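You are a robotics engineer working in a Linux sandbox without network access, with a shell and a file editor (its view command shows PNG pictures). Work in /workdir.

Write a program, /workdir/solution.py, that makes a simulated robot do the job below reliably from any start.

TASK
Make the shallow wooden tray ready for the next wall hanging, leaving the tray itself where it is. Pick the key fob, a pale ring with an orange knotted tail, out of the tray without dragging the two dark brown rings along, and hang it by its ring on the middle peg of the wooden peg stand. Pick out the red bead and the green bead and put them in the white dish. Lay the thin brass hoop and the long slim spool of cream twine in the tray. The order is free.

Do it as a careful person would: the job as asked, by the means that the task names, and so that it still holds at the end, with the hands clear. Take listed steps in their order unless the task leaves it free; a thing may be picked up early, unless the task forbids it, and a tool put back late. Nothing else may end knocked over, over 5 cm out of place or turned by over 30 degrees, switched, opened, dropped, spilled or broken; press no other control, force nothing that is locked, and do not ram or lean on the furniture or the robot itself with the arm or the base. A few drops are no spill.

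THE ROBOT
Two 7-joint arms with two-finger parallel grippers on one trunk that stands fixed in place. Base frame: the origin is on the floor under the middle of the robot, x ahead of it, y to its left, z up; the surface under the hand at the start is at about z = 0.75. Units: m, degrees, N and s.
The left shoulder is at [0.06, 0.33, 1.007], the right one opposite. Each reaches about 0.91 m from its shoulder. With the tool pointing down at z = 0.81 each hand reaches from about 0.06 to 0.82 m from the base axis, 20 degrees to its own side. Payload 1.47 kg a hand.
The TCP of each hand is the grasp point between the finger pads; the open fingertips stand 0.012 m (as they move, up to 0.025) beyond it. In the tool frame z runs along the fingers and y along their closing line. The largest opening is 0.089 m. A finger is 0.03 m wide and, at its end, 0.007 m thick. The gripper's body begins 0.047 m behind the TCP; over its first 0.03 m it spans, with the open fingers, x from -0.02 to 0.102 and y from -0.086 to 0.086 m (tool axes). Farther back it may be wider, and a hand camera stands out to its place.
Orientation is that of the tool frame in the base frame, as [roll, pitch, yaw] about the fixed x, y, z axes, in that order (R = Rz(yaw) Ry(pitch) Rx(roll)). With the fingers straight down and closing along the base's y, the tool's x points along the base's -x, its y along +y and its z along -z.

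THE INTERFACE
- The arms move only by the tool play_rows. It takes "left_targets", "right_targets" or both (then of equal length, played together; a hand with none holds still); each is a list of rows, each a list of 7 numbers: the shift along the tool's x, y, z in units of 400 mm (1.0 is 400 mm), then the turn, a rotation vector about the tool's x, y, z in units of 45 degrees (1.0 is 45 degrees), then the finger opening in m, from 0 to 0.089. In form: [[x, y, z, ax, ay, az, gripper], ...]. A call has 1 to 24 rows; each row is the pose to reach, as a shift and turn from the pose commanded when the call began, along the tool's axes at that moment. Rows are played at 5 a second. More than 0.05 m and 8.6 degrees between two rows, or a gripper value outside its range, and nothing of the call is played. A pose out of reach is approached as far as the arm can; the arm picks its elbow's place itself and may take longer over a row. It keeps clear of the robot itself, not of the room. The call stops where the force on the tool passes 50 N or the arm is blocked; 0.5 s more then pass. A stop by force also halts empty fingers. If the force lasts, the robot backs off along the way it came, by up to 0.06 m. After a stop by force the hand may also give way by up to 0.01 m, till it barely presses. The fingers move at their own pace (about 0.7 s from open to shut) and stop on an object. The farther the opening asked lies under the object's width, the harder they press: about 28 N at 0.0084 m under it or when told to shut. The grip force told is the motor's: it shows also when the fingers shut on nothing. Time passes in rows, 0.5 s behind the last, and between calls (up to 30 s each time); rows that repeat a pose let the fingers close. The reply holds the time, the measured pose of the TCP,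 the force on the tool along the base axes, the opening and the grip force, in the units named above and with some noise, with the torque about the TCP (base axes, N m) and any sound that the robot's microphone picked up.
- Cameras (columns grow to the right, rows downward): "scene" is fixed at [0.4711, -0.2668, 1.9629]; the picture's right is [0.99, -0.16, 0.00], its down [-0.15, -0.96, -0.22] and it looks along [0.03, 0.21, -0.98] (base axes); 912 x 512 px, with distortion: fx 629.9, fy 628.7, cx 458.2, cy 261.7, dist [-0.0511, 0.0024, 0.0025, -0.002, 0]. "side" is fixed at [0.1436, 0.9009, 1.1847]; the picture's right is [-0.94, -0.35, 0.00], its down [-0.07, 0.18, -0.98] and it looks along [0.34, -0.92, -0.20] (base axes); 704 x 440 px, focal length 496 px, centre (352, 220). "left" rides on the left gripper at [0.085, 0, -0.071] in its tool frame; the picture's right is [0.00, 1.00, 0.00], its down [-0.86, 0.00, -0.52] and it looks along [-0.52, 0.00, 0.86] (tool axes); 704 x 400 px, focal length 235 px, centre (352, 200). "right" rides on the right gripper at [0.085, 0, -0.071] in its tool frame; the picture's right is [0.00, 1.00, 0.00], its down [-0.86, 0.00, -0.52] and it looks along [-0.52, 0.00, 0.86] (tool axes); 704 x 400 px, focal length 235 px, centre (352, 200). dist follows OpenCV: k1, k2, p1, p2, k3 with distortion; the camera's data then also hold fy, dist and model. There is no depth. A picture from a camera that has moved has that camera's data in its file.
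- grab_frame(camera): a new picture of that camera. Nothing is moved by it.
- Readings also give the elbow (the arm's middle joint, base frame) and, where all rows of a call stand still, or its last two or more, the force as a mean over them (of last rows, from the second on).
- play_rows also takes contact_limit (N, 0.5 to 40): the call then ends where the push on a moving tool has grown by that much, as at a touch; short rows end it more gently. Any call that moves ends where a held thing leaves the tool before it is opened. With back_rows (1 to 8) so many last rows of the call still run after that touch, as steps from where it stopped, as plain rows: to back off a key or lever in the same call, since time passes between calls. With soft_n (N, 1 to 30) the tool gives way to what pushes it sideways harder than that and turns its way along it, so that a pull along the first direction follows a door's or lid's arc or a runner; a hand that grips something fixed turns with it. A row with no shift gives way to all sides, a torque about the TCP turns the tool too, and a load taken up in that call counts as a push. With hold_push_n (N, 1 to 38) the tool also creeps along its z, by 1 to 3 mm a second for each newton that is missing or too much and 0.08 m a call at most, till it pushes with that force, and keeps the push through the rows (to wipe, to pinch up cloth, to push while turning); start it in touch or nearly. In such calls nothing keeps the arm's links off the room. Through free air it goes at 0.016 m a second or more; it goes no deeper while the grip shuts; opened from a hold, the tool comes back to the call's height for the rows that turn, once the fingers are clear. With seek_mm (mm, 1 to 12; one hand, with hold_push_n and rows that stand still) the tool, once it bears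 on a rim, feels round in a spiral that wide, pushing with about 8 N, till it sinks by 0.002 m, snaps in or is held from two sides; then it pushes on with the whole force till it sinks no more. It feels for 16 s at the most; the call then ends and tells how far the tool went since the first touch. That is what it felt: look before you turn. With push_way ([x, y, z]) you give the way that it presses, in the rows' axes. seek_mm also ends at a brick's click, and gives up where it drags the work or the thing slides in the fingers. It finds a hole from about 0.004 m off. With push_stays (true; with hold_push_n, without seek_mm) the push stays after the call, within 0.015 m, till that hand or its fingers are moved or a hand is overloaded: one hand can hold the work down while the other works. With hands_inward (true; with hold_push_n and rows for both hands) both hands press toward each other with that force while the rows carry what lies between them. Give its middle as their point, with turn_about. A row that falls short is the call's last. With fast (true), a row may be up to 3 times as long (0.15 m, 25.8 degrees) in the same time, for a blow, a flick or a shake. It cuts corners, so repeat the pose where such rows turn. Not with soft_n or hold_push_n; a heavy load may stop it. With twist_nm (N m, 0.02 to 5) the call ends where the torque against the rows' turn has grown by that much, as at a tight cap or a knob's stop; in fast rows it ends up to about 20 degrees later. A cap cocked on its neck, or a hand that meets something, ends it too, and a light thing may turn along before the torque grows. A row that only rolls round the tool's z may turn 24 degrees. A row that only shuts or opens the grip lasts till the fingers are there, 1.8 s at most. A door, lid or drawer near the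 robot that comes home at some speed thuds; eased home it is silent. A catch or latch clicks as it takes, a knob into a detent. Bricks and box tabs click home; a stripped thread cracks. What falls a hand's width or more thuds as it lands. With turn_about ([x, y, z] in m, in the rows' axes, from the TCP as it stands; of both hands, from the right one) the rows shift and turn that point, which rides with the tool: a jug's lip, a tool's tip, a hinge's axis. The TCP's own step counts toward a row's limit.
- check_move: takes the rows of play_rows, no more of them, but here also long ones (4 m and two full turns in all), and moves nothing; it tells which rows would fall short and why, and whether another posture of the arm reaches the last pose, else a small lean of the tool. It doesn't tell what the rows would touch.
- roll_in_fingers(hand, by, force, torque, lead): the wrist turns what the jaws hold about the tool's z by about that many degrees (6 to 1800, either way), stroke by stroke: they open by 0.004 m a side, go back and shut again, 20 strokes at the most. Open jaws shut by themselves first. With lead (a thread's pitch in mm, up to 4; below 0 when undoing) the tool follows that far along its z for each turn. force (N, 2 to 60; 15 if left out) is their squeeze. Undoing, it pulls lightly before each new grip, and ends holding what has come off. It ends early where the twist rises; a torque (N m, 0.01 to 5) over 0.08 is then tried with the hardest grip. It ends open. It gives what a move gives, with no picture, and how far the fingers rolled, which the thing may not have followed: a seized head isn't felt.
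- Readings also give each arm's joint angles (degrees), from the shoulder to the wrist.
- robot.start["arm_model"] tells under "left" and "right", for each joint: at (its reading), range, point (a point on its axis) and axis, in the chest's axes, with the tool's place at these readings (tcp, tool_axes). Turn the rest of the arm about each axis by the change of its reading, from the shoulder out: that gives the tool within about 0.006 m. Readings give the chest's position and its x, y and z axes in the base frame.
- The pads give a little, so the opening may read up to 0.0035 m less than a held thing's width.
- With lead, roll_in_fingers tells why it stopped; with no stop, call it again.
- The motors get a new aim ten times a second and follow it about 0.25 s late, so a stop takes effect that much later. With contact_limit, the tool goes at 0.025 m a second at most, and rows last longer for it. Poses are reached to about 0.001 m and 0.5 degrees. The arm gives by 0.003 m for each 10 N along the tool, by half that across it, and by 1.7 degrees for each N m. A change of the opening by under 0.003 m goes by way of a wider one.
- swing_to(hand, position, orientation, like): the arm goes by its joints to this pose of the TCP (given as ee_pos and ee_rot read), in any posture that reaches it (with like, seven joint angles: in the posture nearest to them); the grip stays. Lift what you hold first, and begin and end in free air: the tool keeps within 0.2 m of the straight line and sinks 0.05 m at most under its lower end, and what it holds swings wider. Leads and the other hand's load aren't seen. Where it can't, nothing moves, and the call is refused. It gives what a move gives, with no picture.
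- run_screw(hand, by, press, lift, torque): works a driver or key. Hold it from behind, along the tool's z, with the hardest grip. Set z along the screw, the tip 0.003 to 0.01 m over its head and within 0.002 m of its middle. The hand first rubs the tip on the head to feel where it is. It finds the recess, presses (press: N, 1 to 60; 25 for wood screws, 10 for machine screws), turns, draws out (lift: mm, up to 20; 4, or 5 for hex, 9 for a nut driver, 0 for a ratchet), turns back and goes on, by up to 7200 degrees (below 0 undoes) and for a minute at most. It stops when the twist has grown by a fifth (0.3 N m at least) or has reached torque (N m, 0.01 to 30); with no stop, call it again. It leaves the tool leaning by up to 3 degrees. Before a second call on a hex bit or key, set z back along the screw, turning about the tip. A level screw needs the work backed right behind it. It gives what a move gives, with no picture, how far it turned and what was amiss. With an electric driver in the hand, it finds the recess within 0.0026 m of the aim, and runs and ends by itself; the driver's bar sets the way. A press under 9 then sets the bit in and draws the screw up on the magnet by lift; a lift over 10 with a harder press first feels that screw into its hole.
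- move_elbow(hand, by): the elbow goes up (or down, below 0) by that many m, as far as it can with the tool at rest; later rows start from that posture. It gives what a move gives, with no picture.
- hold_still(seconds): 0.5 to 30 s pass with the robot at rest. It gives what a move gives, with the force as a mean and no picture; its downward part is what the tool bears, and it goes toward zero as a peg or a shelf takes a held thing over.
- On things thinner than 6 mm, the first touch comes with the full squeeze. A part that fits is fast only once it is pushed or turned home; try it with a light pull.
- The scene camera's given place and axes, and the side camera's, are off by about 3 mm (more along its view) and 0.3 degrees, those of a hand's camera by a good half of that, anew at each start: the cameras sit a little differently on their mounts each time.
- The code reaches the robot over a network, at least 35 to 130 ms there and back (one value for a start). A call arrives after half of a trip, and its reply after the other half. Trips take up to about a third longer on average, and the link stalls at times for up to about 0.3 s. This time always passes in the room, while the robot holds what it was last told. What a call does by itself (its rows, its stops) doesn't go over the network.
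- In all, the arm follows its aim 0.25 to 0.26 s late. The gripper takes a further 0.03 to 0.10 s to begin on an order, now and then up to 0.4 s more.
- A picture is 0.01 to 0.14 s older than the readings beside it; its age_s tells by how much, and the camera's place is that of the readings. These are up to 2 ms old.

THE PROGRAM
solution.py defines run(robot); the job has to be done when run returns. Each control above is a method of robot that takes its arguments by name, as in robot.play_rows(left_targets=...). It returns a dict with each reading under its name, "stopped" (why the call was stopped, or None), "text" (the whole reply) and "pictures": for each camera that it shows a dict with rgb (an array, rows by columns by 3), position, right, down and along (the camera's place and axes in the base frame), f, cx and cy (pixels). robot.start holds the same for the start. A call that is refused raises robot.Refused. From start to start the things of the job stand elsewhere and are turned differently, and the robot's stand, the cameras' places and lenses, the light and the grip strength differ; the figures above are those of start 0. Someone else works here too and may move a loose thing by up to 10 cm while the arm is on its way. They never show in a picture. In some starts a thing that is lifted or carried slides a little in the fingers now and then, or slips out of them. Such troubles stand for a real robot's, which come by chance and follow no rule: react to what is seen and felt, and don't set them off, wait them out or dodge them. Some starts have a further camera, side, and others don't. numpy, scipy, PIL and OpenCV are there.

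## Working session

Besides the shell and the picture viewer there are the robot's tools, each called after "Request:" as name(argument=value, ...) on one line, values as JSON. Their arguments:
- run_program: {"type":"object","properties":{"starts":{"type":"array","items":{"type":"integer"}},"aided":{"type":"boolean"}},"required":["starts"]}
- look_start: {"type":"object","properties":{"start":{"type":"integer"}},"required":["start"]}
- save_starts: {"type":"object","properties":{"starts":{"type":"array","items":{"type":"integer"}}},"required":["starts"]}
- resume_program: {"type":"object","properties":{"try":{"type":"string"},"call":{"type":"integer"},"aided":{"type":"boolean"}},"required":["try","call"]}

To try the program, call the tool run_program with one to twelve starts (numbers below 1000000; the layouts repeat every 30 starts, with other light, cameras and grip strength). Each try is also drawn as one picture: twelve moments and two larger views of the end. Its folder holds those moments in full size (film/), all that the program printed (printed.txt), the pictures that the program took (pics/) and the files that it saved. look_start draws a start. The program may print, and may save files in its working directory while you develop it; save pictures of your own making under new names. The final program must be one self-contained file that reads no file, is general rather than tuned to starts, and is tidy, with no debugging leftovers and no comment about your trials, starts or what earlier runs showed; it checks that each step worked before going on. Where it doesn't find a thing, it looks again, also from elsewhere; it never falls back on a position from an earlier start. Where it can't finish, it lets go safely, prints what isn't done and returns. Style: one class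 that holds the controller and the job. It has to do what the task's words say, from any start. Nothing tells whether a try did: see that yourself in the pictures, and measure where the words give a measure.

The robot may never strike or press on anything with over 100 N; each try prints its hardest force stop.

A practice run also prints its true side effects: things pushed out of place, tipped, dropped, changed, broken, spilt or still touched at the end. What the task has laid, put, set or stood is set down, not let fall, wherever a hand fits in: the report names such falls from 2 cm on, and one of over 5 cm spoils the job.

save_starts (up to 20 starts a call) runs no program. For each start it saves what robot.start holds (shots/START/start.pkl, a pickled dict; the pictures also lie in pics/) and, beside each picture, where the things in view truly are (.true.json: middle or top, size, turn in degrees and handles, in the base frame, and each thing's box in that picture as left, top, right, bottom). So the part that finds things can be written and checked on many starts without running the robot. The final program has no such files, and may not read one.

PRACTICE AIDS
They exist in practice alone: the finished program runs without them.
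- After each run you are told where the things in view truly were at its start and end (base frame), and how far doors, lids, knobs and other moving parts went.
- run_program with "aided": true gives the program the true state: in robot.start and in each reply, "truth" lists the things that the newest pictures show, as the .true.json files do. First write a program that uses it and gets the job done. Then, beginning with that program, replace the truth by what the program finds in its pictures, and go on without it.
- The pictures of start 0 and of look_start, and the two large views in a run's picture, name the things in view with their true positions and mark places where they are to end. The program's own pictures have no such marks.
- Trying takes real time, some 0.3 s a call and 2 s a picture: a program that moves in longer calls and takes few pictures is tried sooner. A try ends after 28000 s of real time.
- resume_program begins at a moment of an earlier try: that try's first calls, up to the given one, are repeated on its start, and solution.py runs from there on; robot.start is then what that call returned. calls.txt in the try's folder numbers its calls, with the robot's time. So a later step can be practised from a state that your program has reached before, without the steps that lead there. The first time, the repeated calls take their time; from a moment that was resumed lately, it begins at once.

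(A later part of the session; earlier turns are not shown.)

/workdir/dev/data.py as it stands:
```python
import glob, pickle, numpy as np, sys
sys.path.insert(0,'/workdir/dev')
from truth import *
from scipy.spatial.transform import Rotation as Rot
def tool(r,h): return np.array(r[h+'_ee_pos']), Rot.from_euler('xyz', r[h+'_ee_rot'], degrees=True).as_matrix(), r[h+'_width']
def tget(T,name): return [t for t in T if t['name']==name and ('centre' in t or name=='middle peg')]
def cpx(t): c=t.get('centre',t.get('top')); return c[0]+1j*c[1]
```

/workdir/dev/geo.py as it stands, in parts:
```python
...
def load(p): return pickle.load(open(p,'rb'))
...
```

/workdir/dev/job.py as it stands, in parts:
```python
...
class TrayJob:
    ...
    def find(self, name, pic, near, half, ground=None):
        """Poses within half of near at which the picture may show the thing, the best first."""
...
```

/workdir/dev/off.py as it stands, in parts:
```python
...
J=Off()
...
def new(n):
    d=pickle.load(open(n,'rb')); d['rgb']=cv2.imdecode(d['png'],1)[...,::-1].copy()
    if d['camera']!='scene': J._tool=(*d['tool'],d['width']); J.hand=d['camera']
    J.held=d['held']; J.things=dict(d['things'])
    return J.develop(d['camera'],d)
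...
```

```bash
cd /workdir && sed -n 330,660p dev/job.py
```

```text
        if not self.hand:
            return
        x, y, z, _, tilt = self.stance(self.hand)
        try:
            if not self.held:
                self.set_opening(self.hand, max(self.opening[self.hand], self.width(self.hand) + 0.012))
            if tilt > 45:
                self.move(self.hand, complex(x, y) - self.intrusion(complex(x, y), 0.2), step=0.015)
            else:
                self.move(self.hand, z=max(z, CARRY), step=0.012)
        except (RuntimeError, self.robot.Refused) as trouble:
            print(f'While backing off: {trouble}.')

    # ------------------------------------------------------------------ what the hand holds

    def carry_height(self):
        """Just clear of the rims, so that what slips does not fall far."""
        return CARRY - 0.01 * (bool(self.held) and self.held['name'] == 'hoop')

    def check_hold(self):
        low, high = GRIPS[kind(self.held['name'])]['widths']
        if not low < self.width(self.hand) < high:
            if self.stance(self.hand)[2] > self.carry_height() - 0.01:
                self.fallen = self.held['name']
            self.forget_hold()
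            raise RuntimeError('the fingers do not hold it')

    def forget_hold(self):
        """Note the held thing as lying under the hand."""
        x, y, _, heading, _ = self.stance(self.hand)
        self.things[self.held['name']] = dict(at=complex(x, y) + self.held['offset'] * unit(heading),
                                              angle=heading + self.held['angle'])
        self.held = None

    # ------------------------------------------------------------------ planning

    def outline(self, name):
        return self.things[name]['at'] + OUTLINES[name] * unit(self.things[name]['angle'])

    def inside(self, name, places, half):
        local = (places - self.things[name]['at']) / unit(self.things[name]['angle'])
        return (abs(local.real) < half[0]) & (abs(local.imag) < half[1])

    def ground(self, place):
        """The height of what a thing at this place lies on."""
        if 'tray' in self.things and self.inside('tray', place, TRAY_INNER):
            return FLOOR
        if 'dish' in self.things and abs(place - self.things['dish']['at']) < DISH_RADIUS:
            return FLOOR
        return PLATE_TOP if self.inside('stand', place, (0.088, 0.16)) else TABLE

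    def intrusion(self, place, gap):
        """The shift by which a place lies nearer than gap to the stand's front."""
        stand = self.things['stand']
        local = (place - stand['at']) / unit(stand['angle'])
        return max(local.real + gap, 0) * (abs(local.imag) < 0.27) * unit(stand['angle'])

    def nearer_hand(self, place):
        return 'left' if place.imag > 0.15 else 'right'

    def hand_for(self, name, place):
        """The dish and the peg are the right hand's work, as far as it reaches."""
        if kind(name) not in ('hoop', 'spool') and abs(place - self.shoulder['right']) < 0.7:
            return 'right'
        return self.nearer_hand(place)

    def outward(self, place, hand=None):
        return bearing(place - self.shoulder[hand or self.hand])

    def headings(self, place, first, spacing):
        """Evenly spaced headings, held to what the wrist can take at this place."""
        outward = self.outward(place)
        return outward + np.clip(bearing(unit(np.arange(0, 360, spacing) + first - outward)), -WRIST_RANGE, WRIST_RANGE)

    @staticmethod
    def clearance(obstacles, places, enough):
        """The least distance of each row of places from the obstacles, counted up to enough."""
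        tree = spatial.cKDTree(xyz(obstacles, 0))
        return np.minimum(tree.query(xyz(places, 0), distance_upper_bound=enough)[0].min(-1), enough)

    def room(self, obstacles, places, heading, opening, enough):
        """The room left round the fingers, and between the upper hand and the stand."""
        places = np.atleast_1d(places)[:, None]
        pads = opening / 2 + np.array([0, 0.011])
        fingers = grid(np.linspace(-0.015, 0.015, 5), np.r_[pads, -pads])
        body = np.r_[grid((-0.04, 0.04), (-0.09, -0.04, 0, 0.04, 0.09)), grid((0.08, 0.125), (-0.04, 0, 0.04))]
        stand = self.things['stand']
        posts = stand['at'] + grid((0, 0.022), (-0.136, -0.114, 0.114, 0.136)) * unit(stand['angle'])
        return np.minimum(self.clearance(obstacles, places + fingers * unit(heading), enough),
                          self.clearance(posts, places + body * unit(heading), enough + 0.03) - 0.03)

    def obstacles(self, *ignored):
        return np.concatenate([self.outline(name) for name in self.things
                               if name not in ignored and not (name == 'fob' and self.on_peg)])

    def plan_grasp(self, name, near=None):
        """The heading and the side from which the fingers have the most room, with little turning.

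        The hoop is best taken so that it points to the tray's free end: it creeps out of the pads on a long way.
        If it leans on something, it is taken at its foot.
        """
        thing, grip = self.things[name], GRIPS[kind(name)]
        obstacles, wish = self.obstacles(name), self.outward(thing['at']) if near is None else near
        free_end = sum(self.things['tray']['at'] - self.things[ring]['at'] for ring in DARK_RINGS if ring in self.things)
        pointing = 0.4 * free_end + 0.1 * thing.get('lean', 0) * unit(thing['angle']) if name == 'hoop' else 0

        def worth(way):
            heading, reach = way[0], way[1] * unit(way[0])
            room = self.room(obstacles, thing['at'] - reach, heading, grip['opening'], 0.015)[0]
            return (room + (reach * np.conj(pointing)).real - 0.3 * abs(reach)
                    - abs(heading - wish) * (1e-4 if name == 'spool' else 2e-5))

        headings = self.headings(thing['at'], thing['angle'], {'fob': 360, 'spool': 180}.get(name, 10))
        return max(((heading, offset) for heading in headings for offset in grip['offsets']), key=worth)

    def plan_spot(self, middles, contents, enough):
        """Where and how to set the held thing down, so that it and the opening fingers have room.

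        The spool has to cross the hoop: with one end inside it, it still rests on the tray's floor.
        """
        name, offset = self.held['name'], self.held['offset']
        obstacles = np.r_[self.obstacles('hoop'), contents]
        shape = OUTLINES[name] if name != 'hoop' else np.r_[OUTLINES[name], circle(0.03, count=12)]
        rings = [self.things[ring]['at'] for ring in DARK_RINGS if ring in self.things]
        plans, now = [], self.stance(self.hand)[3]
        for heading in self.headings(middles.mean(), now, 4 if name == 'spool' else 15):
            way, places = unit(heading + self.held['angle']), middles - offset * unit(heading)
            worth = np.minimum(self.clearance(obstacles, middles[:, None] + shape * way, enough),
                               self.room(obstacles, places, heading, GRIPS[kind(name)]['release'], enough))
            if name == 'hoop' and rings:
                worth += 0.05 * abs(middles[:, None] - rings).min(1)
            elif name == 'spool' and 'hoop' in self.things:
                ends = middles[:, None] + np.array([-1, 1]) * SPOOL_HALF * way
                worth -= 0.05 * abs(ends - self.things['hoop']['at']).min(1)
            else:
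                worth -= 0.01 * abs(middles - middles.mean())
            plans.append((worth.max() - 1e-5 * abs(heading - now), places[worth.argmax()], heading))
        return max(plans, key=lambda plan: plan[0])[1:]

    # ------------------------------------------------------------------ moving

    def pose(self, hand):
        return (np.array(self.reading[hand + '_ee_pos']),
                Rotation.from_euler('xyz', self.reading[hand + '_ee_rot'], degrees=True).as_matrix())

    def width(self, hand):
        return self.reading[hand + '_width']

    def stance(self, hand):
        """The commanded pose as x, y, z, heading and tilt, the heading counted the way the wrist is wound."""
        position, axes = self.commanded[hand]
        outward = self.outward(complex(*position[:2]), hand)
        heading = outward + bearing(1j * complex(*axes[:2, 1]) / unit(outward))
        return np.r_[position, heading, math.degrees(math.atan2(axes[2, 0], -axes[2, 2]))]

    def move(self, hand, place=None, z=None, heading=None, tilt=None, step=0.04, still=1, **options):
        """Go in a straight line and stand for some rows. Tells whether a touch ended the move."""
        wanted = ((None, None) if place is None else (place.real, place.imag)) + (z, heading, tilt)
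        end = np.array([old if new is None else new for old, new in zip(self.stance(hand), wanted)])

        def rows_left(step):
            return max(math.dist(self.stance(hand)[:3], end[:3]) / step, math.dist(self.stance(hand)[3:], end[3:]) / 7.5)

        while True:
            before = rows_left(0.03)
            steps = [*np.linspace(self.stance(hand), end, math.ceil(rows_left(step)) + 1)[1:], *[end] * still] or [end]
            stop = self.play(hand, [(q[:3], attitude(*q[3:])) for q in steps[:24]], **options)
            if 'as was asked' in stop:
                return True
            if 'left the tool' in stop:  # the grip's width has shown that it was only the spool's loose cord
                continue
            if stop:
                raise RuntimeError(stop)
            if len(steps) <= 24 and rows_left(0.03) < 0.3:
                return False
            if rows_left(0.03) > before - 0.1:
                raise RuntimeError('the arm does not reach that far')

    def play(self, hand, poses, **options):
        """Play poses of the base frame and check the hold; gives the reason of a stop, if any."""
        position, axes = self.commanded[hand]
        rows = [np.r_[axes.T @ (point - position) / 0.4, Rotation.from_matrix(axes.T @ turn).as_rotvec(degrees=True) / 45,
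                      self.opening[hand]].tolist() for point, turn in poses]
        self.reading = self.robot.play_rows(**{hand + '_targets': rows}, **options)
        stop, (position, axes) = self.reading['stopped'] or '', self.pose(hand)
        if not stop and math.dist(position, poses[-1][0]) < 0.012:
            position = (position + poses[-1][0]) / 2
            axes = Rotation.from_matrix([axes, poses[-1][1]]).mean().as_matrix()
        self.commanded[hand] = position, axes
        if self.held:
            self.check_hold()
        return stop

    def set_opening(self, hand, opening):
        self.opening[hand] = min(opening, OPEN)
        self.move(hand, still=5)

    def lower(self, hand, z):
        """Sink ever more slowly to z or to a touch; gives the height reached."""
        if not self.move(hand, z=z + 0.016, step=0.005, still=0, contact_limit=2):
            self.move(hand, z=z, step=0.0025, still=0, contact_limit=2)
        return self.pose(hand)[0][2]

    def travel(self, hand, place, z, heading, tilt, still=2):
        """Go over the things on the table, and come to rest."""
        if self.stance(hand)[4] > 75 > tilt:
            self.swing_to_rest(hand)
        if self.stance(hand)[2] < self.carry_height() - 0.005:
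            self.move(hand, z=self.carry_height(), step=0.012)
        self.move(hand, place, z, heading, tilt, step=0.035 if self.held else 0.04, still=still)

    def swing_to_rest(self, hand):
        """The level hand lays the elbow on its side; a straight move from there would wind up the wrist."""
        turn = Rotation.from_matrix(attitude(0, 15)).as_euler('xyz', degrees=True)
        try:
            self.reading = self.robot.swing_to(hand=hand, position=xyz(REST[hand], OVERHEAD).tolist(),
                                               orientation=turn.tolist(), like=self.rest_joints[hand])
        except self.robot.Refused as trouble:
            print(f'The arm keeps its posture: {trouble}')
        self.commanded[hand] = self.pose(hand)

    def use(self, hand):
        """Only one hand is out at a time."""
        if self.hand not in (hand, None):
            self.travel(self.hand, REST[self.hand], OVERHEAD, 0, 15)
        self.hand = hand
        return hand

    # ------------------------------------------------------------------ looking for things

    def look(self, camera):
        return self.develop(camera, self.robot.grab_frame(camera=camera)['pictures'][camera])

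    def view(self, target, z, tilt=25):
        """A picture that shows the target just over the fingers, taken clear of the stand."""
        target -= self.intrusion(target, 0.1)
        heading, distance = self.outward(target), abs(target - self.shoulder[self.hand])
        tilt *= np.interp(distance, (0.26, 0.4), (0, 1))
        ahead, _, rise = attitude(0, tilt) @ CAMERA
        back = ahead + (z + rise - TRAY_RIM) * math.tan(math.radians(tilt - 15))
        if not self.held:
            self.opening[self.hand] = OPEN
        self.travel(self.hand, target - back * unit(heading), z, heading, tilt)
        return self.look(self.hand)

    def find(self, name, pic, near, half, ground=None):
        """Poses within half of near at which the picture may show the thing, the best first."""
        ground = self.ground(near) if ground is None else ground
        found = {'stand': lambda: self.find_stand([pic], near, half),
                 'tray': lambda: self.find_tray(pic, near, half),
                 'dish': lambda: self.find_dish(pic, near, half),
                 'bead': lambda: self.find_bead(pic, near, half, ground, red=name == 'red bead'),
                 'fob': lambda: self.find_fob(pic, near, half, ground),
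                 'hoop': lambda: self.find_hoop(pic, near, half, ground),
                 'spool': lambda: self.find_spool(pic, near, half, ground)}[kind(name)]()
        return [thing for thing in found if abs(thing['at'] - near) < 1.42 * half]

    def spot(self, name, pic, near, half):
        """Note the thing's pose if the picture clearly shows it, and tell whether it does."""
        found = self.find(name, pic, near, half)
        seen = bool(found) and found[0]['score'] >= SURE[kind(name)]
        if seen:
            self.things[name] = found[0]
        return seen

    def guesses(self, name):
        """Places worth a close look: where the thing was, then what ever wider views suggest."""
        def hints(pics, near, half):
            found = sorted((thing for pic in pics for thing in self.find(name, pic, near, half)),
                           key=lambda thing: -thing['score'])
            places = []
            for thing in found:
                if thing['score'] > 0.4 * SURE[kind(name)] and all(abs(thing['at'] - place) > 0.12 for place in places):
                    places.append(thing['at'])
            return places[:3]

        if name in self.things:
            last = self.things[name]['at']
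            yield last
            yield from hints([self.view(last, HIGH_VIEW)], last, 0.25)
        else:
            yield from hints(self.overview, WORK_MIDDLE, WORK_HALF)
        for lookout in LOOKOUTS:
            self.use(self.nearer_hand(lookout))
            self.opening[self.hand] = OPEN
            self.travel(self.hand, lookout, OVERHEAD, 0, 30)
            yield from hints([self.look(self.hand)], WORK_MIDDLE, WORK_HALF)
        self.use(None)
        yield from hints([self.look('scene')], WORK_MIDDLE, WORK_HALF)

    def locate(self, name):
        """Search until the thing is seen from close by, and take stock of what lies round it."""
        for guess in self.guesses(name):
            for _ in range(3):
                if not 0.17 < abs(guess - self.shoulder[self.hand_for(name, guess)]) < 0.85:
                    break
                self.use(self.hand_for(name, guess))
                pic = self.view(guess, LOW_VIEW)
                found = self.find(name, pic, guess, 0.12)
                if not found or found[0]['score'] < 0.6 * SURE[kind(name)]:
                    break
                if abs(found[0]['at'] - guess) > 0.04:
                    guess = found[0]['at']
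                elif found[0]['score'] < SURE[kind(name)]:
                    break
                else:
                    self.things[name] = found[0]
                    return self.take_stock(pic, name)
        raise LookupError(f'the {name} is nowhere to be seen')

    def take_stock(self, pic, name):
        def close(other):
            return other in self.things and abs(self.things[other]['at'] - self.things[name]['at']) < 0.15

        for vessel in ('dish', 'tray'):
            if vessel != name and close(vessel):
                self.spot(vessel, pic, self.things[vessel]['at'], 0.1)
        if close('tray'):
            self.find_rings(pic)
            for other in ('red bead', 'green bead', 'fob'):
                if other != name and (other not in self.things or close(other)):
                    self.spot(other, pic, self.things['tray']['at'], 0.12)

    # ------------------------------------------------------------------ pictures

    @staticmethod
    def project(pic, points):
        """Pixel columns and rows of points in the base frame."""
        rel = points - pic['position']
        depth = rel @ pic['along']
        x, y = (rel @ pic[axis] / np.maximum(depth, 0.01) for axis in ('right', 'down'))
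```

```bash
cd /workdir && sed -n 660,1000p dev/job.py; cat dev/debug.py; cat dev/build.sh; cat dev/inject.py; cat dev/off.py
```

```text
        x, y = (rel @ pic[axis] / np.maximum(depth, 0.01) for axis in ('right', 'down'))
        if 'dist' in pic:
            k1, k2, p1, p2, k3 = pic['dist']
            r2 = np.minimum(x * x + y * y, 2.0)
            gain = 1 + r2 * (k1 + r2 * (k2 + r2 * k3))
            x, y = (x * gain + 2 * p1 * x * y + p2 * (r2 + 2 * x * x),
                    y * gain + 2 * p2 * x * y + p1 * (r2 + 2 * y * y))
        columns = np.where(depth > 0.01, pic['f'] * x + pic['cx'] - 0.5, -1e4)
        return columns, pic.get('fy', pic['f']) * y + pic['cy'] - 0.5

    def develop(self, camera, pic):
        """Add the picture's Lab colours and a mask of what the gripper leaves free."""
        pic = dict(pic, lab=cv2.cvtColor(pic['rgb'].astype(np.float32) / 255, cv2.COLOR_RGB2Lab),
                   free=np.ones(pic['rgb'].shape[:2], np.uint8))
        if camera in HANDS:
            position, axes = pic['tool'] = self.pose(camera)
            tip, pad = fingertip(self.width(camera)) + 0.002, self.width(camera) / 2 - 0.002
            profile = ((pad, tip), (pad + 0.012, tip), (pad + 0.024, -0.015), (pad, -0.05), (pad + 0.06, -0.05))
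            for sides in ([(-1, 1)] if self.held else [(-1,), (1,)]):
                corners = np.array([(x, side * y, z) for side in sides for x in (-0.018, 0.018) for y, z in profile])
                pixels = np.stack(self.project(pic, position + corners @ axes.T), -1)
                cv2.fillConvexPoly(pic['free'], cv2.convexHull(np.int32(pixels)), 0)
            pic['free'][-40:] = 0
        return pic

    def top_view(self, pic, z, middle, half, step):
        """The picture resampled onto the level plane at height z: columns along x, rows along y."""
        line = np.arange(-round(half / step), round(half / step) + 1) * step
        places = middle + line[None, :] + 1j * line[:, None]
        u, v = np.float32(self.project(pic, xyz(places, z)))
        return dict(places=places, step=step, seen=cv2.remap(pic['free'], u, v, cv2.INTER_NEAREST),
                    lab=cv2.remap(pic['lab'], u, v, cv2.INTER_LINEAR, borderMode=cv2.BORDER_REPLICATE))

    @staticmethod
    def sample(view, layer, places):
        cells = (np.atleast_1d(places) - view['places'][0, 0]) / view['step']
        return ndimage.map_coordinates(layer, [cells.imag, cells.real], order=1)

    @staticmethod
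    def slope(image):
        return (cv2.Sobel(image, -1, 1, 0) + 1j * cv2.Sobel(image, -1, 0, 1)) / 8

    def edges(self, lab, seen, blur=1.0, faint=1.5, spread=1.0):
        """Edge normals with doubled angle: length 1 on a clear edge of either sign, 0 on plain ground."""
        slope = self.slope(cv2.GaussianBlur(lab, (0, 0), blur))
        field = (slope ** 2).sum(-1) / ((abs(slope) ** 2).sum(-1) + faint ** 2)
        return ndimage.gaussian_filter(field * cv2.erode(seen, np.ones((5, 5), np.uint8)), spread)

    @staticmethod
    def redness(lab):
        """About 40 on the red bead, 25 on the fob's tail, 10 on dark wood, 0 on other wood, -25 on green."""
        return (lab[..., 1] - 0.3 * np.where(lab[..., 1] > 0, abs(lab[..., 2]), 0)) * 70 / (lab[..., 0] + 16)

    @staticmethod
    def chroma(lab):
        return np.hypot(lab[..., 1], lab[..., 2]) * 70 / (lab[..., 0] + 16)

    @staticmethod
    def climb(score, first, steps):
        """Maximise score from first on; gives the parameters and their score."""
        simplex = np.vstack([np.zeros(len(first)), np.eye(len(first))])
        fit = optimize.minimize(lambda q: -score(first + q * steps), simplex[0], method='Nelder-Mead',
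                                options=dict(initial_simplex=simplex, xatol=0.05, fatol=1e-3))
        return first + fit.x * steps, -fit.fun

    def match(self, view, layer, points, weights, angles=(0,), count=1):
        """The best poses of a weighted point pattern on a layer; on an edge layer weights are normals squared."""
        spin = 2 if np.iscomplexobj(layer) else 0
        layer, step = layer * view['seen'], view['step']
        reach = int(abs(points).max() / step) + 2

        def sweep(angle, part):
            cells = np.round(points * unit(angle) / step) + reach * (1 + 1j)
            kernel = np.zeros((2 * reach + 1, 2 * reach + 1), np.float32)
            np.add.at(kernel, (cells.imag.astype(int), cells.real.astype(int)), part(weights * unit(spin * angle)))
            return cv2.filter2D(np.float32(part(layer)), -1, kernel, borderType=cv2.BORDER_CONSTANT)

        def score(pose):
            values = self.sample(view, layer, complex(*pose[:2]) + points * unit(pose[2]))
            return (values * np.conj(weights * unit(spin * pose[2]))).real.sum()

        maps = [sweep(angle, np.real) + (sweep(angle, np.imag) if spin else 0) for angle in angles]
        best, turn = np.max(maps, 0), np.argmax(maps, 0)
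        peaks = np.flatnonzero(best == ndimage.maximum_filter(best, int(0.04 / step)))
        found = []
        for peak in peaks[np.argsort(-best.flat[peaks])[:count]]:
            place = view['places'].flat[peak]
            (x, y, angle), value = self.climb(score, np.array([place.real, place.imag, angles[turn.flat[peak]]]),
                                              np.array([step, step, 1.5]))
            seen = np.average(self.sample(view, view['seen'], x + 1j * y + points * unit(angle)), weights=abs(weights))
            found.append(dict(at=x + 1j * y, angle=angle, evidence=value, score=value / max(seen, 0.7)))
        return sorted(found, key=lambda thing: -thing['evidence'])

    def match_circles(self, view, radii, count=1, faint=1.5):
        points = circle(*radii)
        return self.match(view, self.edges(view['lab'], view['seen'], faint=faint), points,
                          (points / abs(points)) ** 2 / len(points), count=count)

    def match_lines(self, pic, field, points, tangents):
        """How well lines in space (the last axis but one) lie along the edges of a picture."""
        u, v = self.project(pic, points)
        u2, v2 = self.project(pic, points + 1e-3 * tangents)
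        normals = 1j * np.exp(1j * np.arctan2(v2 - v, u2 - u))
        agree = (ndimage.map_coordinates(field, [v, u], order=1) * np.conj(normals) ** 2).real
        return agree.mean(-1) / np.maximum(ndimage.map_coordinates(pic['free'], [v, u], order=0).mean(-1), 0.7)

    # ------------------------------------------------------------------ recognising things

    def find_tray(self, pic, near, half):
        view = self.top_view(pic, TRAY_RIM, near, half + 0.15, 0.002 if half < 0.2 else 0.003)
        points = np.r_[rectangle(TRAY_OUTER), rectangle(TRAY_INNER)]
        return self.match(view, self.edges(view['lab'], view['seen']), points,
                          np.repeat([-1, 1, -1, 1], 48) / len(points) + 0j, np.arange(0, 180, 3), 3)

    def find_dish(self, pic, near, half):
        view = self.top_view(pic, DISH_RIM, near, half + 0.09, 0.002)
        grey = np.float32(self.chroma(view['lab']) < 18)
        return [dish for dish in self.match_circles(view, [DISH_RADIUS], 3)
                if self.sample(view, grey, dish['at'] + circle(0.07)).mean() > 0.5]

    def dish_contents(self, pic):
        """Places in the dish that are not seen to be white."""
        dish = self.things['dish']['at']
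        view = self.top_view(pic, FLOOR + BEAD_RADIUS, dish, DISH_FLAT, 0.0015)
        lab, within = view['lab'], abs(view['places'] - dish) < DISH_FLAT
        white = np.median(lab[within], 0)
        taken = (self.chroma(lab - white * (0, 1, 1)) > 9) | (lab[..., 0] < 0.4 * white[0]) | (view['seen'] == 0)
        return view['places'][within & ndimage.binary_opening(taken, iterations=2)]

    def find_rings(self, pic):
        """Note the two dark rings in the tray."""
        view = self.top_view(pic, FLOOR + 0.009, self.things['tray']['at'], 0.16, 0.001)
        redness = cv2.GaussianBlur(self.redness(view['lab']), (0, 0), 1.5)
        dark = np.clip(cv2.morphologyEx(redness, cv2.MORPH_TOPHAT, np.ones((17, 17), np.uint8)) / 6 - 0.15, 0, 1)
        found = [(name, ring) for name, radius in DARK_RINGS.items() for ring in
                 self.match(view, dark, circle(radius, radius - 0.01, radius + 0.01), np.repeat([1, -0.5, -0.5], 72) / 72, count=2)]
        noted = {}
        for name, ring in sorted(found, key=lambda pair: -pair[1]['score']):
            if (ring['evidence'] > SURE['ring'] and self.inside('tray', ring['at'], np.subtract(TRAY_INNER, 0.018))
                    and all(abs(ring['at'] - other['at']) > 0.03 for other in noted.values())):
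                noted.setdefault(name, ring)
        self.things.update(noted)

    def find_hoop(self, pic, near, half, ground):
        view = self.top_view(pic, ground + 0.002, near, half + 0.11, 0.001 if half < 0.2 else 0.002)
        yellow = cv2.GaussianBlur(view['lab'] @ np.float32([0, -2, 1]) * 70 / (view['lab'][..., 0] + 16), (0, 0), 1)
        size = 2 * round(0.006 / view['step']) + 1
        wire = np.clip(cv2.morphologyEx(yellow, cv2.MORPH_TOPHAT, np.ones((size, size), np.uint8)) / 6 - 0.35, 0, 1)
        wire = cv2.GaussianBlur(wire, (0, 0), 1) * view['seen']
        points, weights = circle(*HOOP_RADIUS + np.array([0, -0.007, 0.007])), np.repeat([1, -0.5, -0.5], 72) / 72
        found = self.match(view, wire, points, weights, count=2)
        if half > 0.2 or found[0]['score'] > 0.8:
            return found

        def image(points, at, angle, lean, foot):
            """Where the view shows a hoop that leans from its foot upward the way of angle."""
            camera, rising = complex(*pic['position'][:2]), (points.real + HOOP_RADIUS) * unit(lean)
            places = at + (rising.real - HOOP_RADIUS + 1j * points.imag) * unit(angle)
            return camera + (places - camera) * (pic['position'][2] - ground) / (pic['position'][2] - foot - rising.imag)

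        def score(layer, pose):
            at, angle = complex(*pose[:2]), pose[2]
            places = image(points, at, angle, np.clip(pose[3], 0, 35), self.ground(at - HOOP_RADIUS * unit(angle)))
            return self.sample(view, layer, places) @ weights / max(self.sample(view, view['seen'], places).mean(), 0.7)

        soft, line = cv2.GaussianBlur(wire, (0, 0), 2), np.arange(-half, half + 1e-6, 0.004)
        middles, guesses = near + grid(line, line), []
        for angle in range(0, 360, 30):
            for lean in (12, 19, 26):
                values = self.sample(view, soft, image(points[:72:2], middles[:, None], angle, lean, ground)).mean(1)
                guesses.append((values.max(), middles[values.argmax()].real, middles[values.argmax()].imag, angle, lean))
        for _, *pose in sorted(guesses, reverse=True)[:6]:
            for layer in (soft, wire):
                pose, value = self.climb(lambda q: score(layer, q), np.array(pose), np.array([0.002, 0.002, 15, 3]))
            if value > found[0]['score'] + 0.1 * ('lean' not in found[0]):
                found.insert(0, dict(at=complex(*pose[:2]), angle=pose[2], lean=np.clip(pose[3], 0, 35), score=value))
        return found

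    def find_bead(self, pic, near, half, ground, red):
        view = self.top_view(pic, ground + 0.011, near, half + 0.03, 0.001 if half < 0.2 else 0.002)
        redness = cv2.GaussianBlur(self.redness(view['lab']), (0, 0), 1)
        paint = np.clip((redness - 20) / 12 if red else (-redness - 8) / 8, 0, 1) * (view['lab'][..., 0] > 8)
        found = self.match(view, paint, circle(0.005, 0.009, 0.026), np.repeat([0.5, 0.5, -2], 72) / 72, count=2)
        for bead in found:
            cells = view['places'][(paint > 0.5) & (abs(view['places'] - bead['at']) < 0.024)]
            if len(cells) > 5:
                middle = cv2.minAreaRect(np.float32(xyz(cells, 0)[:, :2] * 1000))[0]
                bead['at'] = complex(*middle) / 1000
        return found

    def find_fob(self, pic, near, half, ground):
        """The pose is the ring's middle and the way from the tail to the ring."""
        view = self.top_view(pic, ground + 0.005, near, half + 0.12, 0.001 if half < 0.2 else 0.002)
        orange = cv2.GaussianBlur(np.clip((self.redness(view['lab']) - 9) / 8, 0, 1), (0, 0), 0.002 / view['step'])
        along = np.linspace(-0.038, 0.038, 20)
        points = np.r_[grid(along, (-0.004, 0.004)), grid(along, (-0.016, 0.016))]
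        found = []
        for tail in self.match(view, orange, points, np.repeat([1, -1], 40) / 40, np.arange(0, 180, 6), 3):
            for end in (-1, 1):
                guess = tail['at'] + end * (TAIL_END + RING_RADIUS - RING_TUBE) / 2 * unit(tail['angle'])
                spot = self.top_view(pic, ground + 0.005, guess, 0.042, 0.001)
                ring = self.match_circles(spot, (RING_RADIUS - RING_TUBE, RING_RADIUS + RING_TUBE), faint=1.0)[0]
                if np.median(self.sample(spot, self.redness(spot['lab']), ring['at'] + circle(RING_RADIUS))) < 5:
                    found.append(dict(at=ring['at'], angle=bearing(ring['at'] - tail['at']),
                                      score=math.sqrt(max(tail['score'], 0) * max(ring['score'], 0))))
        return sorted(found, key=lambda thing: -thing['score'])

    def find_held_ring(self, pic):
        """The middle of the held fob's ring in the tool frame. The grip narrows the ring as it does the tail."""
        position, axes = pic['tool']
        rims = circle(RING_RADIUS - RING_TUBE, RING_RADIUS + RING_TUBE)
        narrow = (1, min(self.width(self.hand) / TAIL_WIDTH, 1), 1)
        points, tangents = xyz(rims, 0) * narrow, xyz(1j * rims / abs(rims), 0) * narrow

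        def score(field, middles):
            return self.match_lines(pic, field, position + (middles[..., None, :] + points) @ axes.T, tangents @ axes.T)

        coarse, fine = (self.edges(pic['lab'], pic['free'], blur, faint, blur) for blur, faint in ((3.0, 0.5), (1.5, 0.8)))
        middles = np.mgrid[0.02:0.08:0.002, -0.016:0.017:0.002, -0.005:0.046:0.005].reshape(3, -1).T
        middle = middles[score(coarse, middles).argmax()]
        for field in (coarse, fine):
            middle, value = self.climb(lambda q: score(field, q), middle, np.array([0.001, 0.001, 0.002]))
        if value < 0.25:
            self.put_back()
            raise RuntimeError('the ring does not stand upright over the fingers')
        return middle

    def tail_under_peg(self, pic):
        """How clearly a narrow orange strip hangs under the middle peg."""
        stand, orange = self.things['stand'], np.float32(self.redness(pic['lab']) > 11)
        places = stand['at'] + (np.arange(-0.014, 0.015, 0.002)[:, None] + (0, -0.025, 0.025)) * 1j * unit(stand['angle'])
        u, v = self.project(pic, xyz(places[..., None] - 0.03 * unit(stand['angle']), PEG_HEIGHT - np.linspace(0.05, 0.11, 30)))
        return (ndimage.map_coordinates(orange, [v, u], order=1).mean(-1) @ (1, -0.5, -0.5)).max()

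    def find_spool(self, pic, near, half, ground):
        """The spool is a bar of cream windings that run across it; they are too fine to be seen from afar."""
        if pic['position'][2] > TABLE + 0.3:
            return self.find_cord_heaps(pic, near, half)
        view = self.top_view(pic, ground + 0.028, near, half + 0.1, 0.0007)
        light, soft = view['lab'][..., 0], cv2.GaussianBlur(view['lab'], (0, 0), 2.5)
        cream = (self.chroma(soft) < 19) & (soft[..., 0] > 0.4 * ndimage.maximum_filter(soft[..., 0], 31))
        slope = self.slope(cv2.GaussianBlur(light - soft[..., 0], (0, 0), 0.7)) * ndimage.minimum_filter(cream, 7)
        stripes = ndimage.gaussian_filter(slope ** 2, 3.5) / (ndimage.gaussian_filter(abs(slope) ** 2, 3.5) + 1.5)
        stripes = (stripes / np.maximum(abs(stripes), 0.5))[::3, ::3]
        view = dict(places=view['places'][::3, ::3], seen=view['seen'][::3, ::3], step=3 * view['step'])
        along, across = np.linspace(-0.074, 0.074, 38), np.linspace(-0.011, 0.011, 5)
        parts = ((grid(along, across), 1.0), (grid(0.8 * along, (-0.022, -0.018, 0.018, 0.022)), -0.3),
                 (grid((-0.092, -0.085, 0.085, 0.092), across), -0.15))
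        return self.match(view, stripes, np.concatenate([points for points, _ in parts]),
                          np.concatenate([np.full(len(points), weight / len(points)) for points, weight in parts]),
                          np.arange(0, 180, 6), 2)

    def find_held_spool(self, pic):
        """How far ahead of the TCP the held spool's middle lies: the windings stop at its far end."""
        x, y, z, heading, _ = self.stance(self.hand)
        ahead = np.arange(0.02, 0.135, 0.0005)
        places = complex(x, y) + (ahead[:, None] + 1j * np.linspace(-0.01, 0.01, 11)) * unit(heading)
        lab = cv2.remap(pic['lab'], *np.float32(self.project(pic, xyz(places, z))), cv2.INTER_LINEAR)
        ribs = ndimage.uniform_filter1d(abs(np.gradient(np.log(lab[..., 0] + 8), axis=0)), 5, 0) * (self.chroma(lab) < 21)
        wound = np.minimum(np.median(ribs, 1) / 0.03, 1)
        middle = ahead[np.cumsum(wound - 0.5).argmax()] + 0.001 - SPOOL_HALF
        if abs(middle) > 0.04:
            self.put_back()
            raise RuntimeError('it did not lie well in the fingers')
        return middle

    def find_cord_heaps(self, pic, near, half):
        """Places that look like bunched cream cord; they are hints and never count as a sighting."""
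        view = self.top_view(pic, TABLE + 0.02, near, half, 0.003)
        light = view['lab'][..., 0]
        grain = abs(light - cv2.medianBlur(light, 5)) + abs(light - cv2.GaussianBlur(light, (0, 0), 2))
        cream = (self.chroma(view['lab']) < 20) & (cv2.GaussianBlur(light, (0, 0), 3) > 30)
        heap = cv2.GaussianBlur(np.minimum(grain, 8) * cv2.erode(cream * view['seen'], np.ones((5, 5))), (0, 0), 8)
        peaks = np.flatnonzero((heap == ndimage.maximum_filter(heap, 50)) & (heap > 1))
        return [dict(at=view['places'].flat[peak], angle=0, score=SURE['spool'] * (0.4 + heap.flat[peak] / 16))
                for peak in peaks[np.argsort(-heap.flat[peaks])]]

    def find_stand(self, pics, near, half):
        """The pose is the root of the middle peg and the way from its tip to its root.

        The height is left free in the fit, to take up the error of the camera's mount.
        """
        low, high, root = TABLE + 0.36, TABLE + 0.404, PEG_HEIGHT - 0.008
        lines = [((0, -0.15, z), (0, 0.15, z), 16) for z in (low, high)]
        lines += [((x, -0.16, PLATE_TOP), (x, 0.16, PLATE_TOP), 8) for x in (-0.094, 0.066)]
        for s in (-1, 1):
            lines += [((0, s * 0.15, low), (0, s * 0.15, high), 10),
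                      ((-0.094, s * 0.16, PLATE_TOP), (0.066, s * 0.16, PLATE_TOP), 6),
                      ((-0.004, s * 0.135, PLATE_TOP), (-0.004, s * 0.135, low), 12),
                      ((0.019, s * 0.115, PLATE_TOP), (0.019, s * 0.115, low), 12)]
            lines += [((0, s * 0.1, root + edge), (-PEG_LENGTH, s * 0.1, PEG_HEIGHT + edge), 4) for edge in (-0.005, 0.005)]
        for peg in (-0.1, 0, 0.1):
            tip = [(-PEG_LENGTH, peg + rim.real, PEG_HEIGHT + rim.imag) for rim in circle(0.005, count=12)]
            lines += [(a, b, 1) for a, b in zip(tip, tip[1:] + tip)]
        points = np.vstack([np.linspace(a, b, count + 2)[1:-1] for a, b, count in lines])
        tangents = np.vstack([np.tile(np.subtract(b, a) / math.dist(a, b), (count, 1)) for a, b, count in lines])

        def score(fields, places, angle, rise=0):
            body, ways = (xyz((v[:, 0] + 1j * v[:, 1]) * unit(angle), v[:, 2]) for v in (points, tangents))
            return np.mean([self.match_lines(pic, field, xyz(places, rise)[..., None, :] + body, ways)
                            for pic, field in zip(pics, fields)], 0)

        coarse, fine = ([self.edges(pic['lab'], pic['free'], blur, faint, blur) for pic in pics]
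                        for blur, faint in ((2.0, 0.7), (1.0, 1.5)))
        line = np.arange(-half, half + 1e-6, 0.008 if half > 0.05 else 0.003)
        places, angles = near + grid(line, line), np.arange(-30, 31, 6)
        scores = np.array([score(coarse, places, angle) for angle in angles])
        found = []
        for turn, cell in zip(*np.unravel_index(np.argsort(-scores, None)[:6], scores.shape)):
            pose = np.array([places[cell].real, places[cell].imag, angles[turn], 0])
            for fields in (coarse, fine):
                pose, value = self.climb(lambda q: score(fields, complex(*q[:2]), q[2], np.clip(q[3], -0.005, 0.005)),
                                         pose, np.array([0.003, 0.003, 2, 0.002]))
            found.append(dict(at=complex(*pose[:2]), angle=pose[2], score=value))
        return sorted(found, key=lambda thing: -thing['score'])


def run(robot):
    TrayJob(robot).run()


# ---- development wrapper (not part of the final program)
import pickle, time, traceback, glob, os
NAMES = {'tray': 'ring tray', 'dish': 'bead dish', 'stand': 'middle peg', 'hoop': 'brass hoop', 'spool': 'twine spool',
         'fob': 'knotted key fob', 'red bead': 'wooden bead', 'green bead': 'wooden bead',
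         'large ring': 'large wooden ring', 'small ring': 'small wooden ring'}


def true_pose(truth, name, near):
    c = []
    for t in truth or []:
        if t['name'] == NAMES[name] and ('centre' in t or name == 'stand'):
            p = t.get('centre', t.get('top'))
            at, ang = complex(*p[:2]), t.get('yaw', 0)
            if name == 'stand': at, ang = at + 0.039, 0
            if name == 'fob': ang += 90; at += 0.041 * unit(ang)
            c.append((at, ang, p[2]))
    return min(c, key=lambda q: abs(q[0] - near)) if c else None


class Debug(TrayJob):
    count = 0
    log = []
    seen_truth = {}

    def note_truth(self, truth, tag):
        for t in truth or []:
            if 'centre' in t and t['name'] in NAMES.values() and t['name'] != 'wooden bead':
                old = self.seen_truth.get(t['name'])
                if old and math.dist(old, t['centre']) > 0.003 and not (self.held and NAMES[self.held['name']] == t['name']):
                    print('   TRUTH', tag, t['name'], old, '->', t['centre'], 'yaw', t.get('yaw'), 'tilt', t.get('tilt'))
                self.seen_truth[t['name']] = t['centre']

    def develop(self, camera, pic):
        pic = super().develop(camera, pic)
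        pic['n'], pic['truth'] = camera, self.robot.start.get('truth')
        return pic

    def look(self, camera):
        r = self.robot.grab_frame(camera=camera)
        pic = self.develop(camera, r['pictures'][camera])
        self.count += 1
        pic['n'], pic['truth'] = self.count, r.get('truth')
        self.note_truth(pic['truth'], f'pic {self.count}')
        keep = {k: v for k, v in pic.items() if k not in ('lab', 'rgb', 'free')}
        keep.update(camera=camera, width=self.width(camera) if camera in HANDS else None, held=self.held and dict(self.held),
                    things=dict(self.things), png=cv2.imencode('.png', pic['rgb'][..., ::-1])[1])
        pickle.dump(keep, open(f'v{self.count:03d}.pkl', 'wb'))
        print(f'  pic {self.count} {camera}')
        return pic

    def err(self, name, pic, thing):
        t = true_pose(pic['truth'], name, thing['at'])
        if not t: return f"{thing['at']:.3f} a={thing['angle']:.0f} s={thing['score']:.2f}"
        e = (thing['at'] - t[0]) * 1000
        return f"e=({e.real:.1f},{e.imag:.1f}) a={thing['angle']:.0f}/{t[1]:.0f} s={thing['score']:.2f}"

    def find(self, name, pic, near, half, ground=None):
        t0 = time.process_time()
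        found = super().find(name, pic, near, half, ground)
        self.log.append((pic['n'], name, near, half, self.ground(near) if ground is None else ground))
        pickle.dump(self.log, open('finds.pkl', 'wb'))
        print(f"    find {name} in {pic['n']} half {half}:", ' | '.join(self.err(name, pic, f) for f in found[:2]), f'{time.process_time() - t0:.1f}s')
        return found

    def find_rings(self, pic):
        super().find_rings(pic)
        print('    rings', [self.err(n, pic, self.things[n]) for n in DARK_RINGS if n in self.things])

    def find_held_ring(self, pic):
        ring = super().find_held_ring(pic)
        print('    held ring', np.round(ring * 1000, 1), [(t['centre'], t.get('yaw'), t.get('tilt')) for t in pic['truth'] or [] if t['name'] == NAMES['fob']])
        return ring

    def find_held_spool(self, pic):
        v = super().find_held_spool(pic)
        x, y, z, heading, _ = self.stance(self.hand)
        print(f'    held spool {v * 1000:.1f}', [(np.round((complex(*t['centre'][:2]) - complex(x, y)) / unit(heading) * 1000, 1), t['tilt']) for t in pic['truth'] or [] if t['name'] == NAMES['spool']])
        return v

    def swing_to_rest(self, hand):
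        super().swing_to_rest(hand)
        r = self.reading
        print(f"  t={r['t']:.1f} swing {np.round(self.stance(hand), 3).tolist()} j={[round(j) for j in r[hand + '_joint angles']]}", r['stopped'] or '')

    def tail_under_peg(self, pic):
        v = super().tail_under_peg(pic)
        print(f'    tail {v:.2f}')
        return v

    def play(self, hand, poses, **options):
        try:
            return super().play(hand, poses, **options)
        finally:
            r = self.reading
            e = (self.pose(hand)[0] - poses[-1][0]) * 1000
            print(f"  t={r['t']:.1f} {hand[0]} n={len(poses)} {np.round(self.stance(hand), 3).tolist()} e={np.round(e, 1).tolist()} w={r[hand + '_width']} F={r[hand + '_force']} j={[round(j) for j in r[hand + '_joint angles']]}",
                  options or '', (r['stopped'] or '')[:90], r.get('sound') or r.get('sounds') or '')
            if 'heard' in r['text'] or 'sound' in r['text']: print('   ', [l for l in r['text'].splitlines() if 'heard' in l or 'sound' in l])

    def put_away(self, name):
        print('==', name)
        return super().put_away(name)

    def survey(self):
        self.note_truth(self.robot.start.get('truth'), 'start')
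        super().survey()


def run(robot):
    for f in glob.glob('v[0-9][0-9][0-9].pkl'): os.remove(f)
    Debug(robot).run()
#!/bin/sh
cd /workdir/dev && if [ "$1" = final ]; then cp job.py ../solution.py; else cat job.py debug.py > ../solution.py; fi; python3 -m py_compile ../solution.py && rm -rf ../__pycache__

# ---- development only: let things go in mid-move to try the recovery
import random
class Inject(Debug):
    def __init__(self, robot):
        super().__init__(robot)
        self.rng = random.Random(str(robot.start['left_ee_pos']) + str(SEED))
        self.left = dict(PLAN)
        self.fuse = None

    def pick(self, name):
        self.fuse = None
        super().pick(name)
        if self.left.get(name):
            self.fuse = self.rng.randint(1, {'fob': 34, 'hoop': 10, 'spool': 14}.get(name, 12))

    def play(self, hand, poses, **options):
        if self.held and self.fuse is not None and not options:
            if self.fuse < len(poses):
                k, name = self.fuse, self.held['name']
                self.fuse = None
                self.left[name] -= 1
                position, axes = self.commanded[hand]
                poses = (poses[:k + 3] + [poses[min(k + 2, len(poses) - 1)]] * 3)[:24]
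                wide = self.width(hand) + 0.012
                rows = [np.r_[axes.T @ (p - position) / 0.4, Rotation.from_matrix(axes.T @ t).as_rotvec(degrees=True) / 45,
                              wide if i >= k else 0].tolist() for i, (p, t) in enumerate(poses)]
                self.reading = self.robot.play_rows(**{hand + '_targets': rows})
                self.commanded[hand] = self.pose(hand)
                print(f'INJECT drop {name} at', np.round(self.stance(hand), 3).tolist())
                self.reading = dict(self.reading, **{hand + '_width': 0.0})
                self.opening[hand] = wide
                self.check_hold()
            self.fuse -= len(poses)
        return super().play(hand, poses, **options)


def run(robot):
    for f in glob.glob('v[0-9][0-9][0-9].pkl'): os.remove(f)
    Inject(robot).run()
import sys, pickle, glob, time
sys.path.insert(0,'/workdir/dev')
from data import *
import importlib, job
from job import *
class Off(TrayJob):
    def __init__(self): self.things={}; self.held=None; self.hand='right'; self.on_peg=False; self.shoulder={'left':0.06+0.33j,'right':0.06-0.33j}
    def pose(self,hand): return self._tool[0],self._tool[1]
    def width(self,hand): return self._tool[2]
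    def put_back(self): pass
J=Off()
def old(n,w=0.089,held=None):
    d=pickle.load(open(n,'rb')); p=d['pic']
    y=p['right']; z=0.518*-p['down']+0.855*p['along']; z=np.cross(np.cross(y,z),y); z/=np.linalg.norm(z); x=np.cross(y,z); R=np.c_[x,y,z]
    J._tool=(p['position']-R@[0.0853,0,-0.0704],R,w); J.held=held; return J.develop('left',p)
def new(n):
    d=pickle.load(open(n,'rb')); d['rgb']=cv2.imdecode(d['png'],1)[...,::-1].copy()
    if d['camera']!='scene': J._tool=(*d['tool'],d['width']); J.hand=d['camera']
    J.held=d['held']; J.things=dict(d['things'])
    return J.develop(d['camera'],d)
def show(f,t): return ' '.join(f"({(g['at']-t).real*1000:.1f},{(g['at']-t).imag*1000:.1f}) {g['angle']:.1f} s={g['score']:.2f}" for g in f[:2])
```

```bash
cd /workdir && ls -d runs/* 2>/dev/null | tail -8; ls; python3 - <<'E'
import glob,re,collections
d=collections.defaultdict(list)
for f in glob.glob('/workdir/*/0[12]*_start*/printed.txt')+glob.glob('/workdir/0[12]*_start*/printed.txt'):
    for l in open(f):
        m=re.search(r't=[\d.]+ (\w) n=\d+ \[(.*?)\] e=\[(.*?)\].*j=\[(.*?)\]',l)
        if m:
            s=eval(m[2]); j=eval(m[4]); 
            d[round(s[4]/5)*5].append(j[5])
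import numpy as np
for k in sorted(d): 
    v=np.array(d[k]); print(k,len(v),np.percentile(v,[0,5,25,50,75,100]), (abs(v)<8).mean().round(2))
E
```

```text
runs/019_start9
runs/020_start12
runs/021_start13
runs/021_start14
runs/021_start15
runs/021_start16
runs/021_start17
runs/021_start18
dev
pics
runs
shots
solution.py
start0
0 1564 [-85.  24.  30.  39.  47.  83.] 0.0
5 6 [47.   47.   47.   48.   51.25 52.  ] 0.0
10 7 [34.  34.  35.5 40.  41.5 44. ] 0.0
15 715 [-79.  16.  25.  32.  44.  90.] 0.0
20 15 [-38.   -3.7  18.   23.   26.   34. ] 0.0
25 415 [-52. -40.   8.   9.  12.  38.] 0.07
30 45 [-11. -11.  -8.  -4.  -1.  55.] 0.67
75 4 [-39.  -39.  -39.  -37.5 -36.  -36. ] 0.0
80 2 [31. 31. 31. 31. 31. 31.] 0.0
90 204 [-81. -68. -58.  30.  44.  66.] 0.0
```

```bash
cd /workdir && grep -h "find tray.*half 0.12" runs/01[6-9]*/printed.txt runs/02*/printed.txt | sed 's/ | .*//' | awk '{print $7,$8,$9}' | python3 -c "
import sys,re,numpy as np
v=[]
for l in sys.stdin:
    m=re.search(r'e=\((.*),(.*)\) a=(\S+)/(\S+) s=(\S+)',l)
    if m: v.append((np.hypot(float(m[1]),float(m[2])),float(m[5])))
v=np.array(v); print(len(v)); print(np.percentile(v[:,0],[50,90,99,100]), np.percentile(v[:,1],[0,5,25,50])); print(v[v[:,0]>4])
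"; grep -n "find tray\|held spool\|INJECT\|^==" runs/021_start15/printed.txt | tail -40
```

```text
97
[ 2.33238076 11.74948617 92.61538711 98.33539546] [0.32  0.398 0.5   0.57 ]
[[39.93219253  0.39      ]
 [13.20037878  0.41      ]
 [ 7.55380699  0.51      ]
 [98.33539546  0.34      ]
 [84.607151    0.49      ]
 [21.88264152  0.36      ]
 [ 5.77061522  0.54      ]
 [58.82150967  0.32      ]
 [13.09732797  0.48      ]
 [11.2044634   0.4       ]
 [ 6.239391    0.52      ]
 [92.37705343  0.43      ]
 [88.96836516  0.46      ]
 [12.56702033  0.39      ]
 [ 9.02551938  0.55      ]
 [ 5.40092585  0.45      ]
 [ 8.14984662  0.45      ]
 [ 8.32165849  0.42      ]]
10:    find tray in left half 0.6: e=(0.2,1.6) a=90/90 s=0.76 | e=(-39.1,327.7) a=96/90 s=0.41 6.2s
11:    find tray in right half 0.6: e=(-6.0,-1.1) a=90/90 s=0.80 | e=(371.9,-160.0) a=90/90 s=0.54 5.0s
14:    find tray in 2 half 0.12: e=(1.0,1.9) a=90/90 s=0.78 | e=(1.5,-63.7) a=90/90 s=0.36 1.1s
19:== red bead
23:    find tray in 3 half 0.1: e=(2.0,0.9) a=90/90 s=0.71 | e=(-4.0,-61.3) a=90/90 s=0.34 1.0s
35:INJECT drop red bead at [0.516, -0.094, 0.828, 22.043, 25.7]
45:    find tray in 6 half 0.1: e=(1.0,2.0) a=90/90 s=0.77 | e=(1.5,-63.2) a=90/90 s=0.38 1.1s
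69:== green bead
73:    find tray in 10 half 0.1: e=(2.1,1.0) a=90/90 s=0.76 | e=(-60.8,41.1) a=-1/90 s=0.32 0.9s
84:INJECT drop green bead at [0.516, -0.09, 0.828, 21.223, 26.301]
94:    find tray in 13 half 0.1: e=(1.4,0.4) a=90/90 s=0.80 | e=(-40.4,37.3) a=-3/90 s=0.49 1.1s
117:== fob
121:    find tray in 17 half 0.1: e=(2.4,1.4) a=90/90 s=0.79 | e=(-45.6,42.6) a=173/90 s=0.48 1.0s
132:INJECT drop fob at [0.568, -0.177, 1.045, 0.072, 74.901]
242:== hoop
263:INJECT drop hoop at [0.427, -0.125, 0.818, 9.7, 0.0]
304:    find tray in 40 half 0.1: e=(1.4,0.3) a=90/90 s=0.79 | e=(-53.8,42.2) a=176/90 s=0.44 1.1s
317:    find tray in 42 half 0.12: e=(2.4,1.4) a=90/90 s=0.70 | e=(-38.8,43.3) a=0/90 s=0.52 1.3s
328:    find tray in 43 half 0.1: e=(1.4,0.4) a=90/90 s=0.79 | e=(-54.3,44.3) a=174/90 s=0.41 1.3s
330:== spool
348:INJECT drop spool at [0.599, 0.158, 0.827, -53.374, 14.9]
369:    find tray in 50 half 0.12: e=(-5.7,11.2) a=92/90 s=0.39 | e=(32.8,-36.6) a=-0/90 s=0.32 1.4s
372:    find tray in 51 half 0.12: e=(-1.5,8.9) a=91/90 s=0.55 | e=(-35.8,-33.4) a=3/90 s=0.38 1.3s
374:    held spool 19.5 [(np.complex128(22.7-0.1j), 84)]
375:INJECT drop spool at [0.434, 0.063, 0.828, -75.126, 14.9]
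384:    find tray in 52 half 0.1: e=(1.7,0.3) a=90/90 s=0.74 | e=(47.6,55.2) a=8/90 s=0.41 1.2s
396:    find tray in 54 half 0.12: e=(0.8,2.1) a=91/90 s=0.57 | e=(26.5,41.2) a=0/90 s=0.50 1.4s
398:    held spool -8.0 [(np.complex128(-11.5+0.7j), 94)]
408:    find tray in 55 half 0.1: e=(1.8,1.2) a=90/90 s=0.75 | e=(41.5,40.5) a=1/90 s=0.42 1.2s
410:== spool
414:    find tray in 56 half 0.1: e=(1.9,1.2) a=90/90 s=0.76 | e=(45.4,42.7) a=4/90 s=0.43 1.3s
416:== hoop
420:    find tray in 57 half 0.1: e=(1.9,0.9) a=91/90 s=0.76 | e=(40.8,39.5) a=-0/90 s=0.41 1.4s
422:== green bead
427:== red bead
```

```bash
cd /workdir && cat dev/debug_names.py | head -30; cat > dev/t_tray.py <<'E'
from off import *
import glob
from debug_names import *
rng=np.random.default_rng(0)
for f in sorted(glob.glob('/workdir/runs/0[12]*/v*.pkl')):
    d=pickle.load(open(f,'rb'))
    if not d.get('held') or d['held']['name'] not in('spool','hoop') or 'tray' not in d['things']: continue
    if 'runs/01' in f and int(f.split('runs/')[1][:3])<17: continue
    pic=new(f); known=J.things['tray']
    t=[t for t in d['truth'] or [] if t['name']=='ring tray']
    if not t: continue
    tt=complex(*t[0]['centre'][:2])
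    fo=J.find('tray',pic,known['at'],0.12)
    print(f.split('runs/')[1], d['held']['name'], round(d['tool'][0][2],3), f"known {abs(known['at']-tt)*1000:.1f} |", ' '.join(f"{abs(g['at']-tt)*1000:.0f}mm {g['score']:.2f}/{g['evidence']:.2f};" for g in fo))
E
cd dev && python3 t_tray.py
```

```text
from job import *
NAMES = {'tray': 'ring tray', 'dish': 'bead dish', 'stand': 'middle peg', 'hoop': 'brass hoop', 'spool': 'twine spool',
         'fob': 'knotted key fob', 'red bead': 'wooden bead', 'green bead': 'wooden bead',
         'large ring': 'large wooden ring', 'small ring': 'small wooden ring'}


def true_pose(truth, name, near):
    c = []
    for t in truth or []:
        if t['name'] == NAMES[name] and ('centre' in t or name == 'stand'):
            p = t.get('centre', t.get('top'))
            at, ang = complex(*p[:2]), t.get('yaw', 0)
            if name == 'stand': at, ang = at + 0.039, 0
            if name == 'fob': ang += 90; at += 0.041 * unit(ang)
            c.append((at, ang, p[2]))
    return min(c, key=lambda q: abs(q[0] - near)) if c else None

Traceback (most recent call last):
  File "/workdir/dev/t_tray.py", line 12, in <module>
    tt=complex(*t[0]['centre'][:2])
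                ~~~~^^^^^^^^^^
KeyError: 'centre'
```

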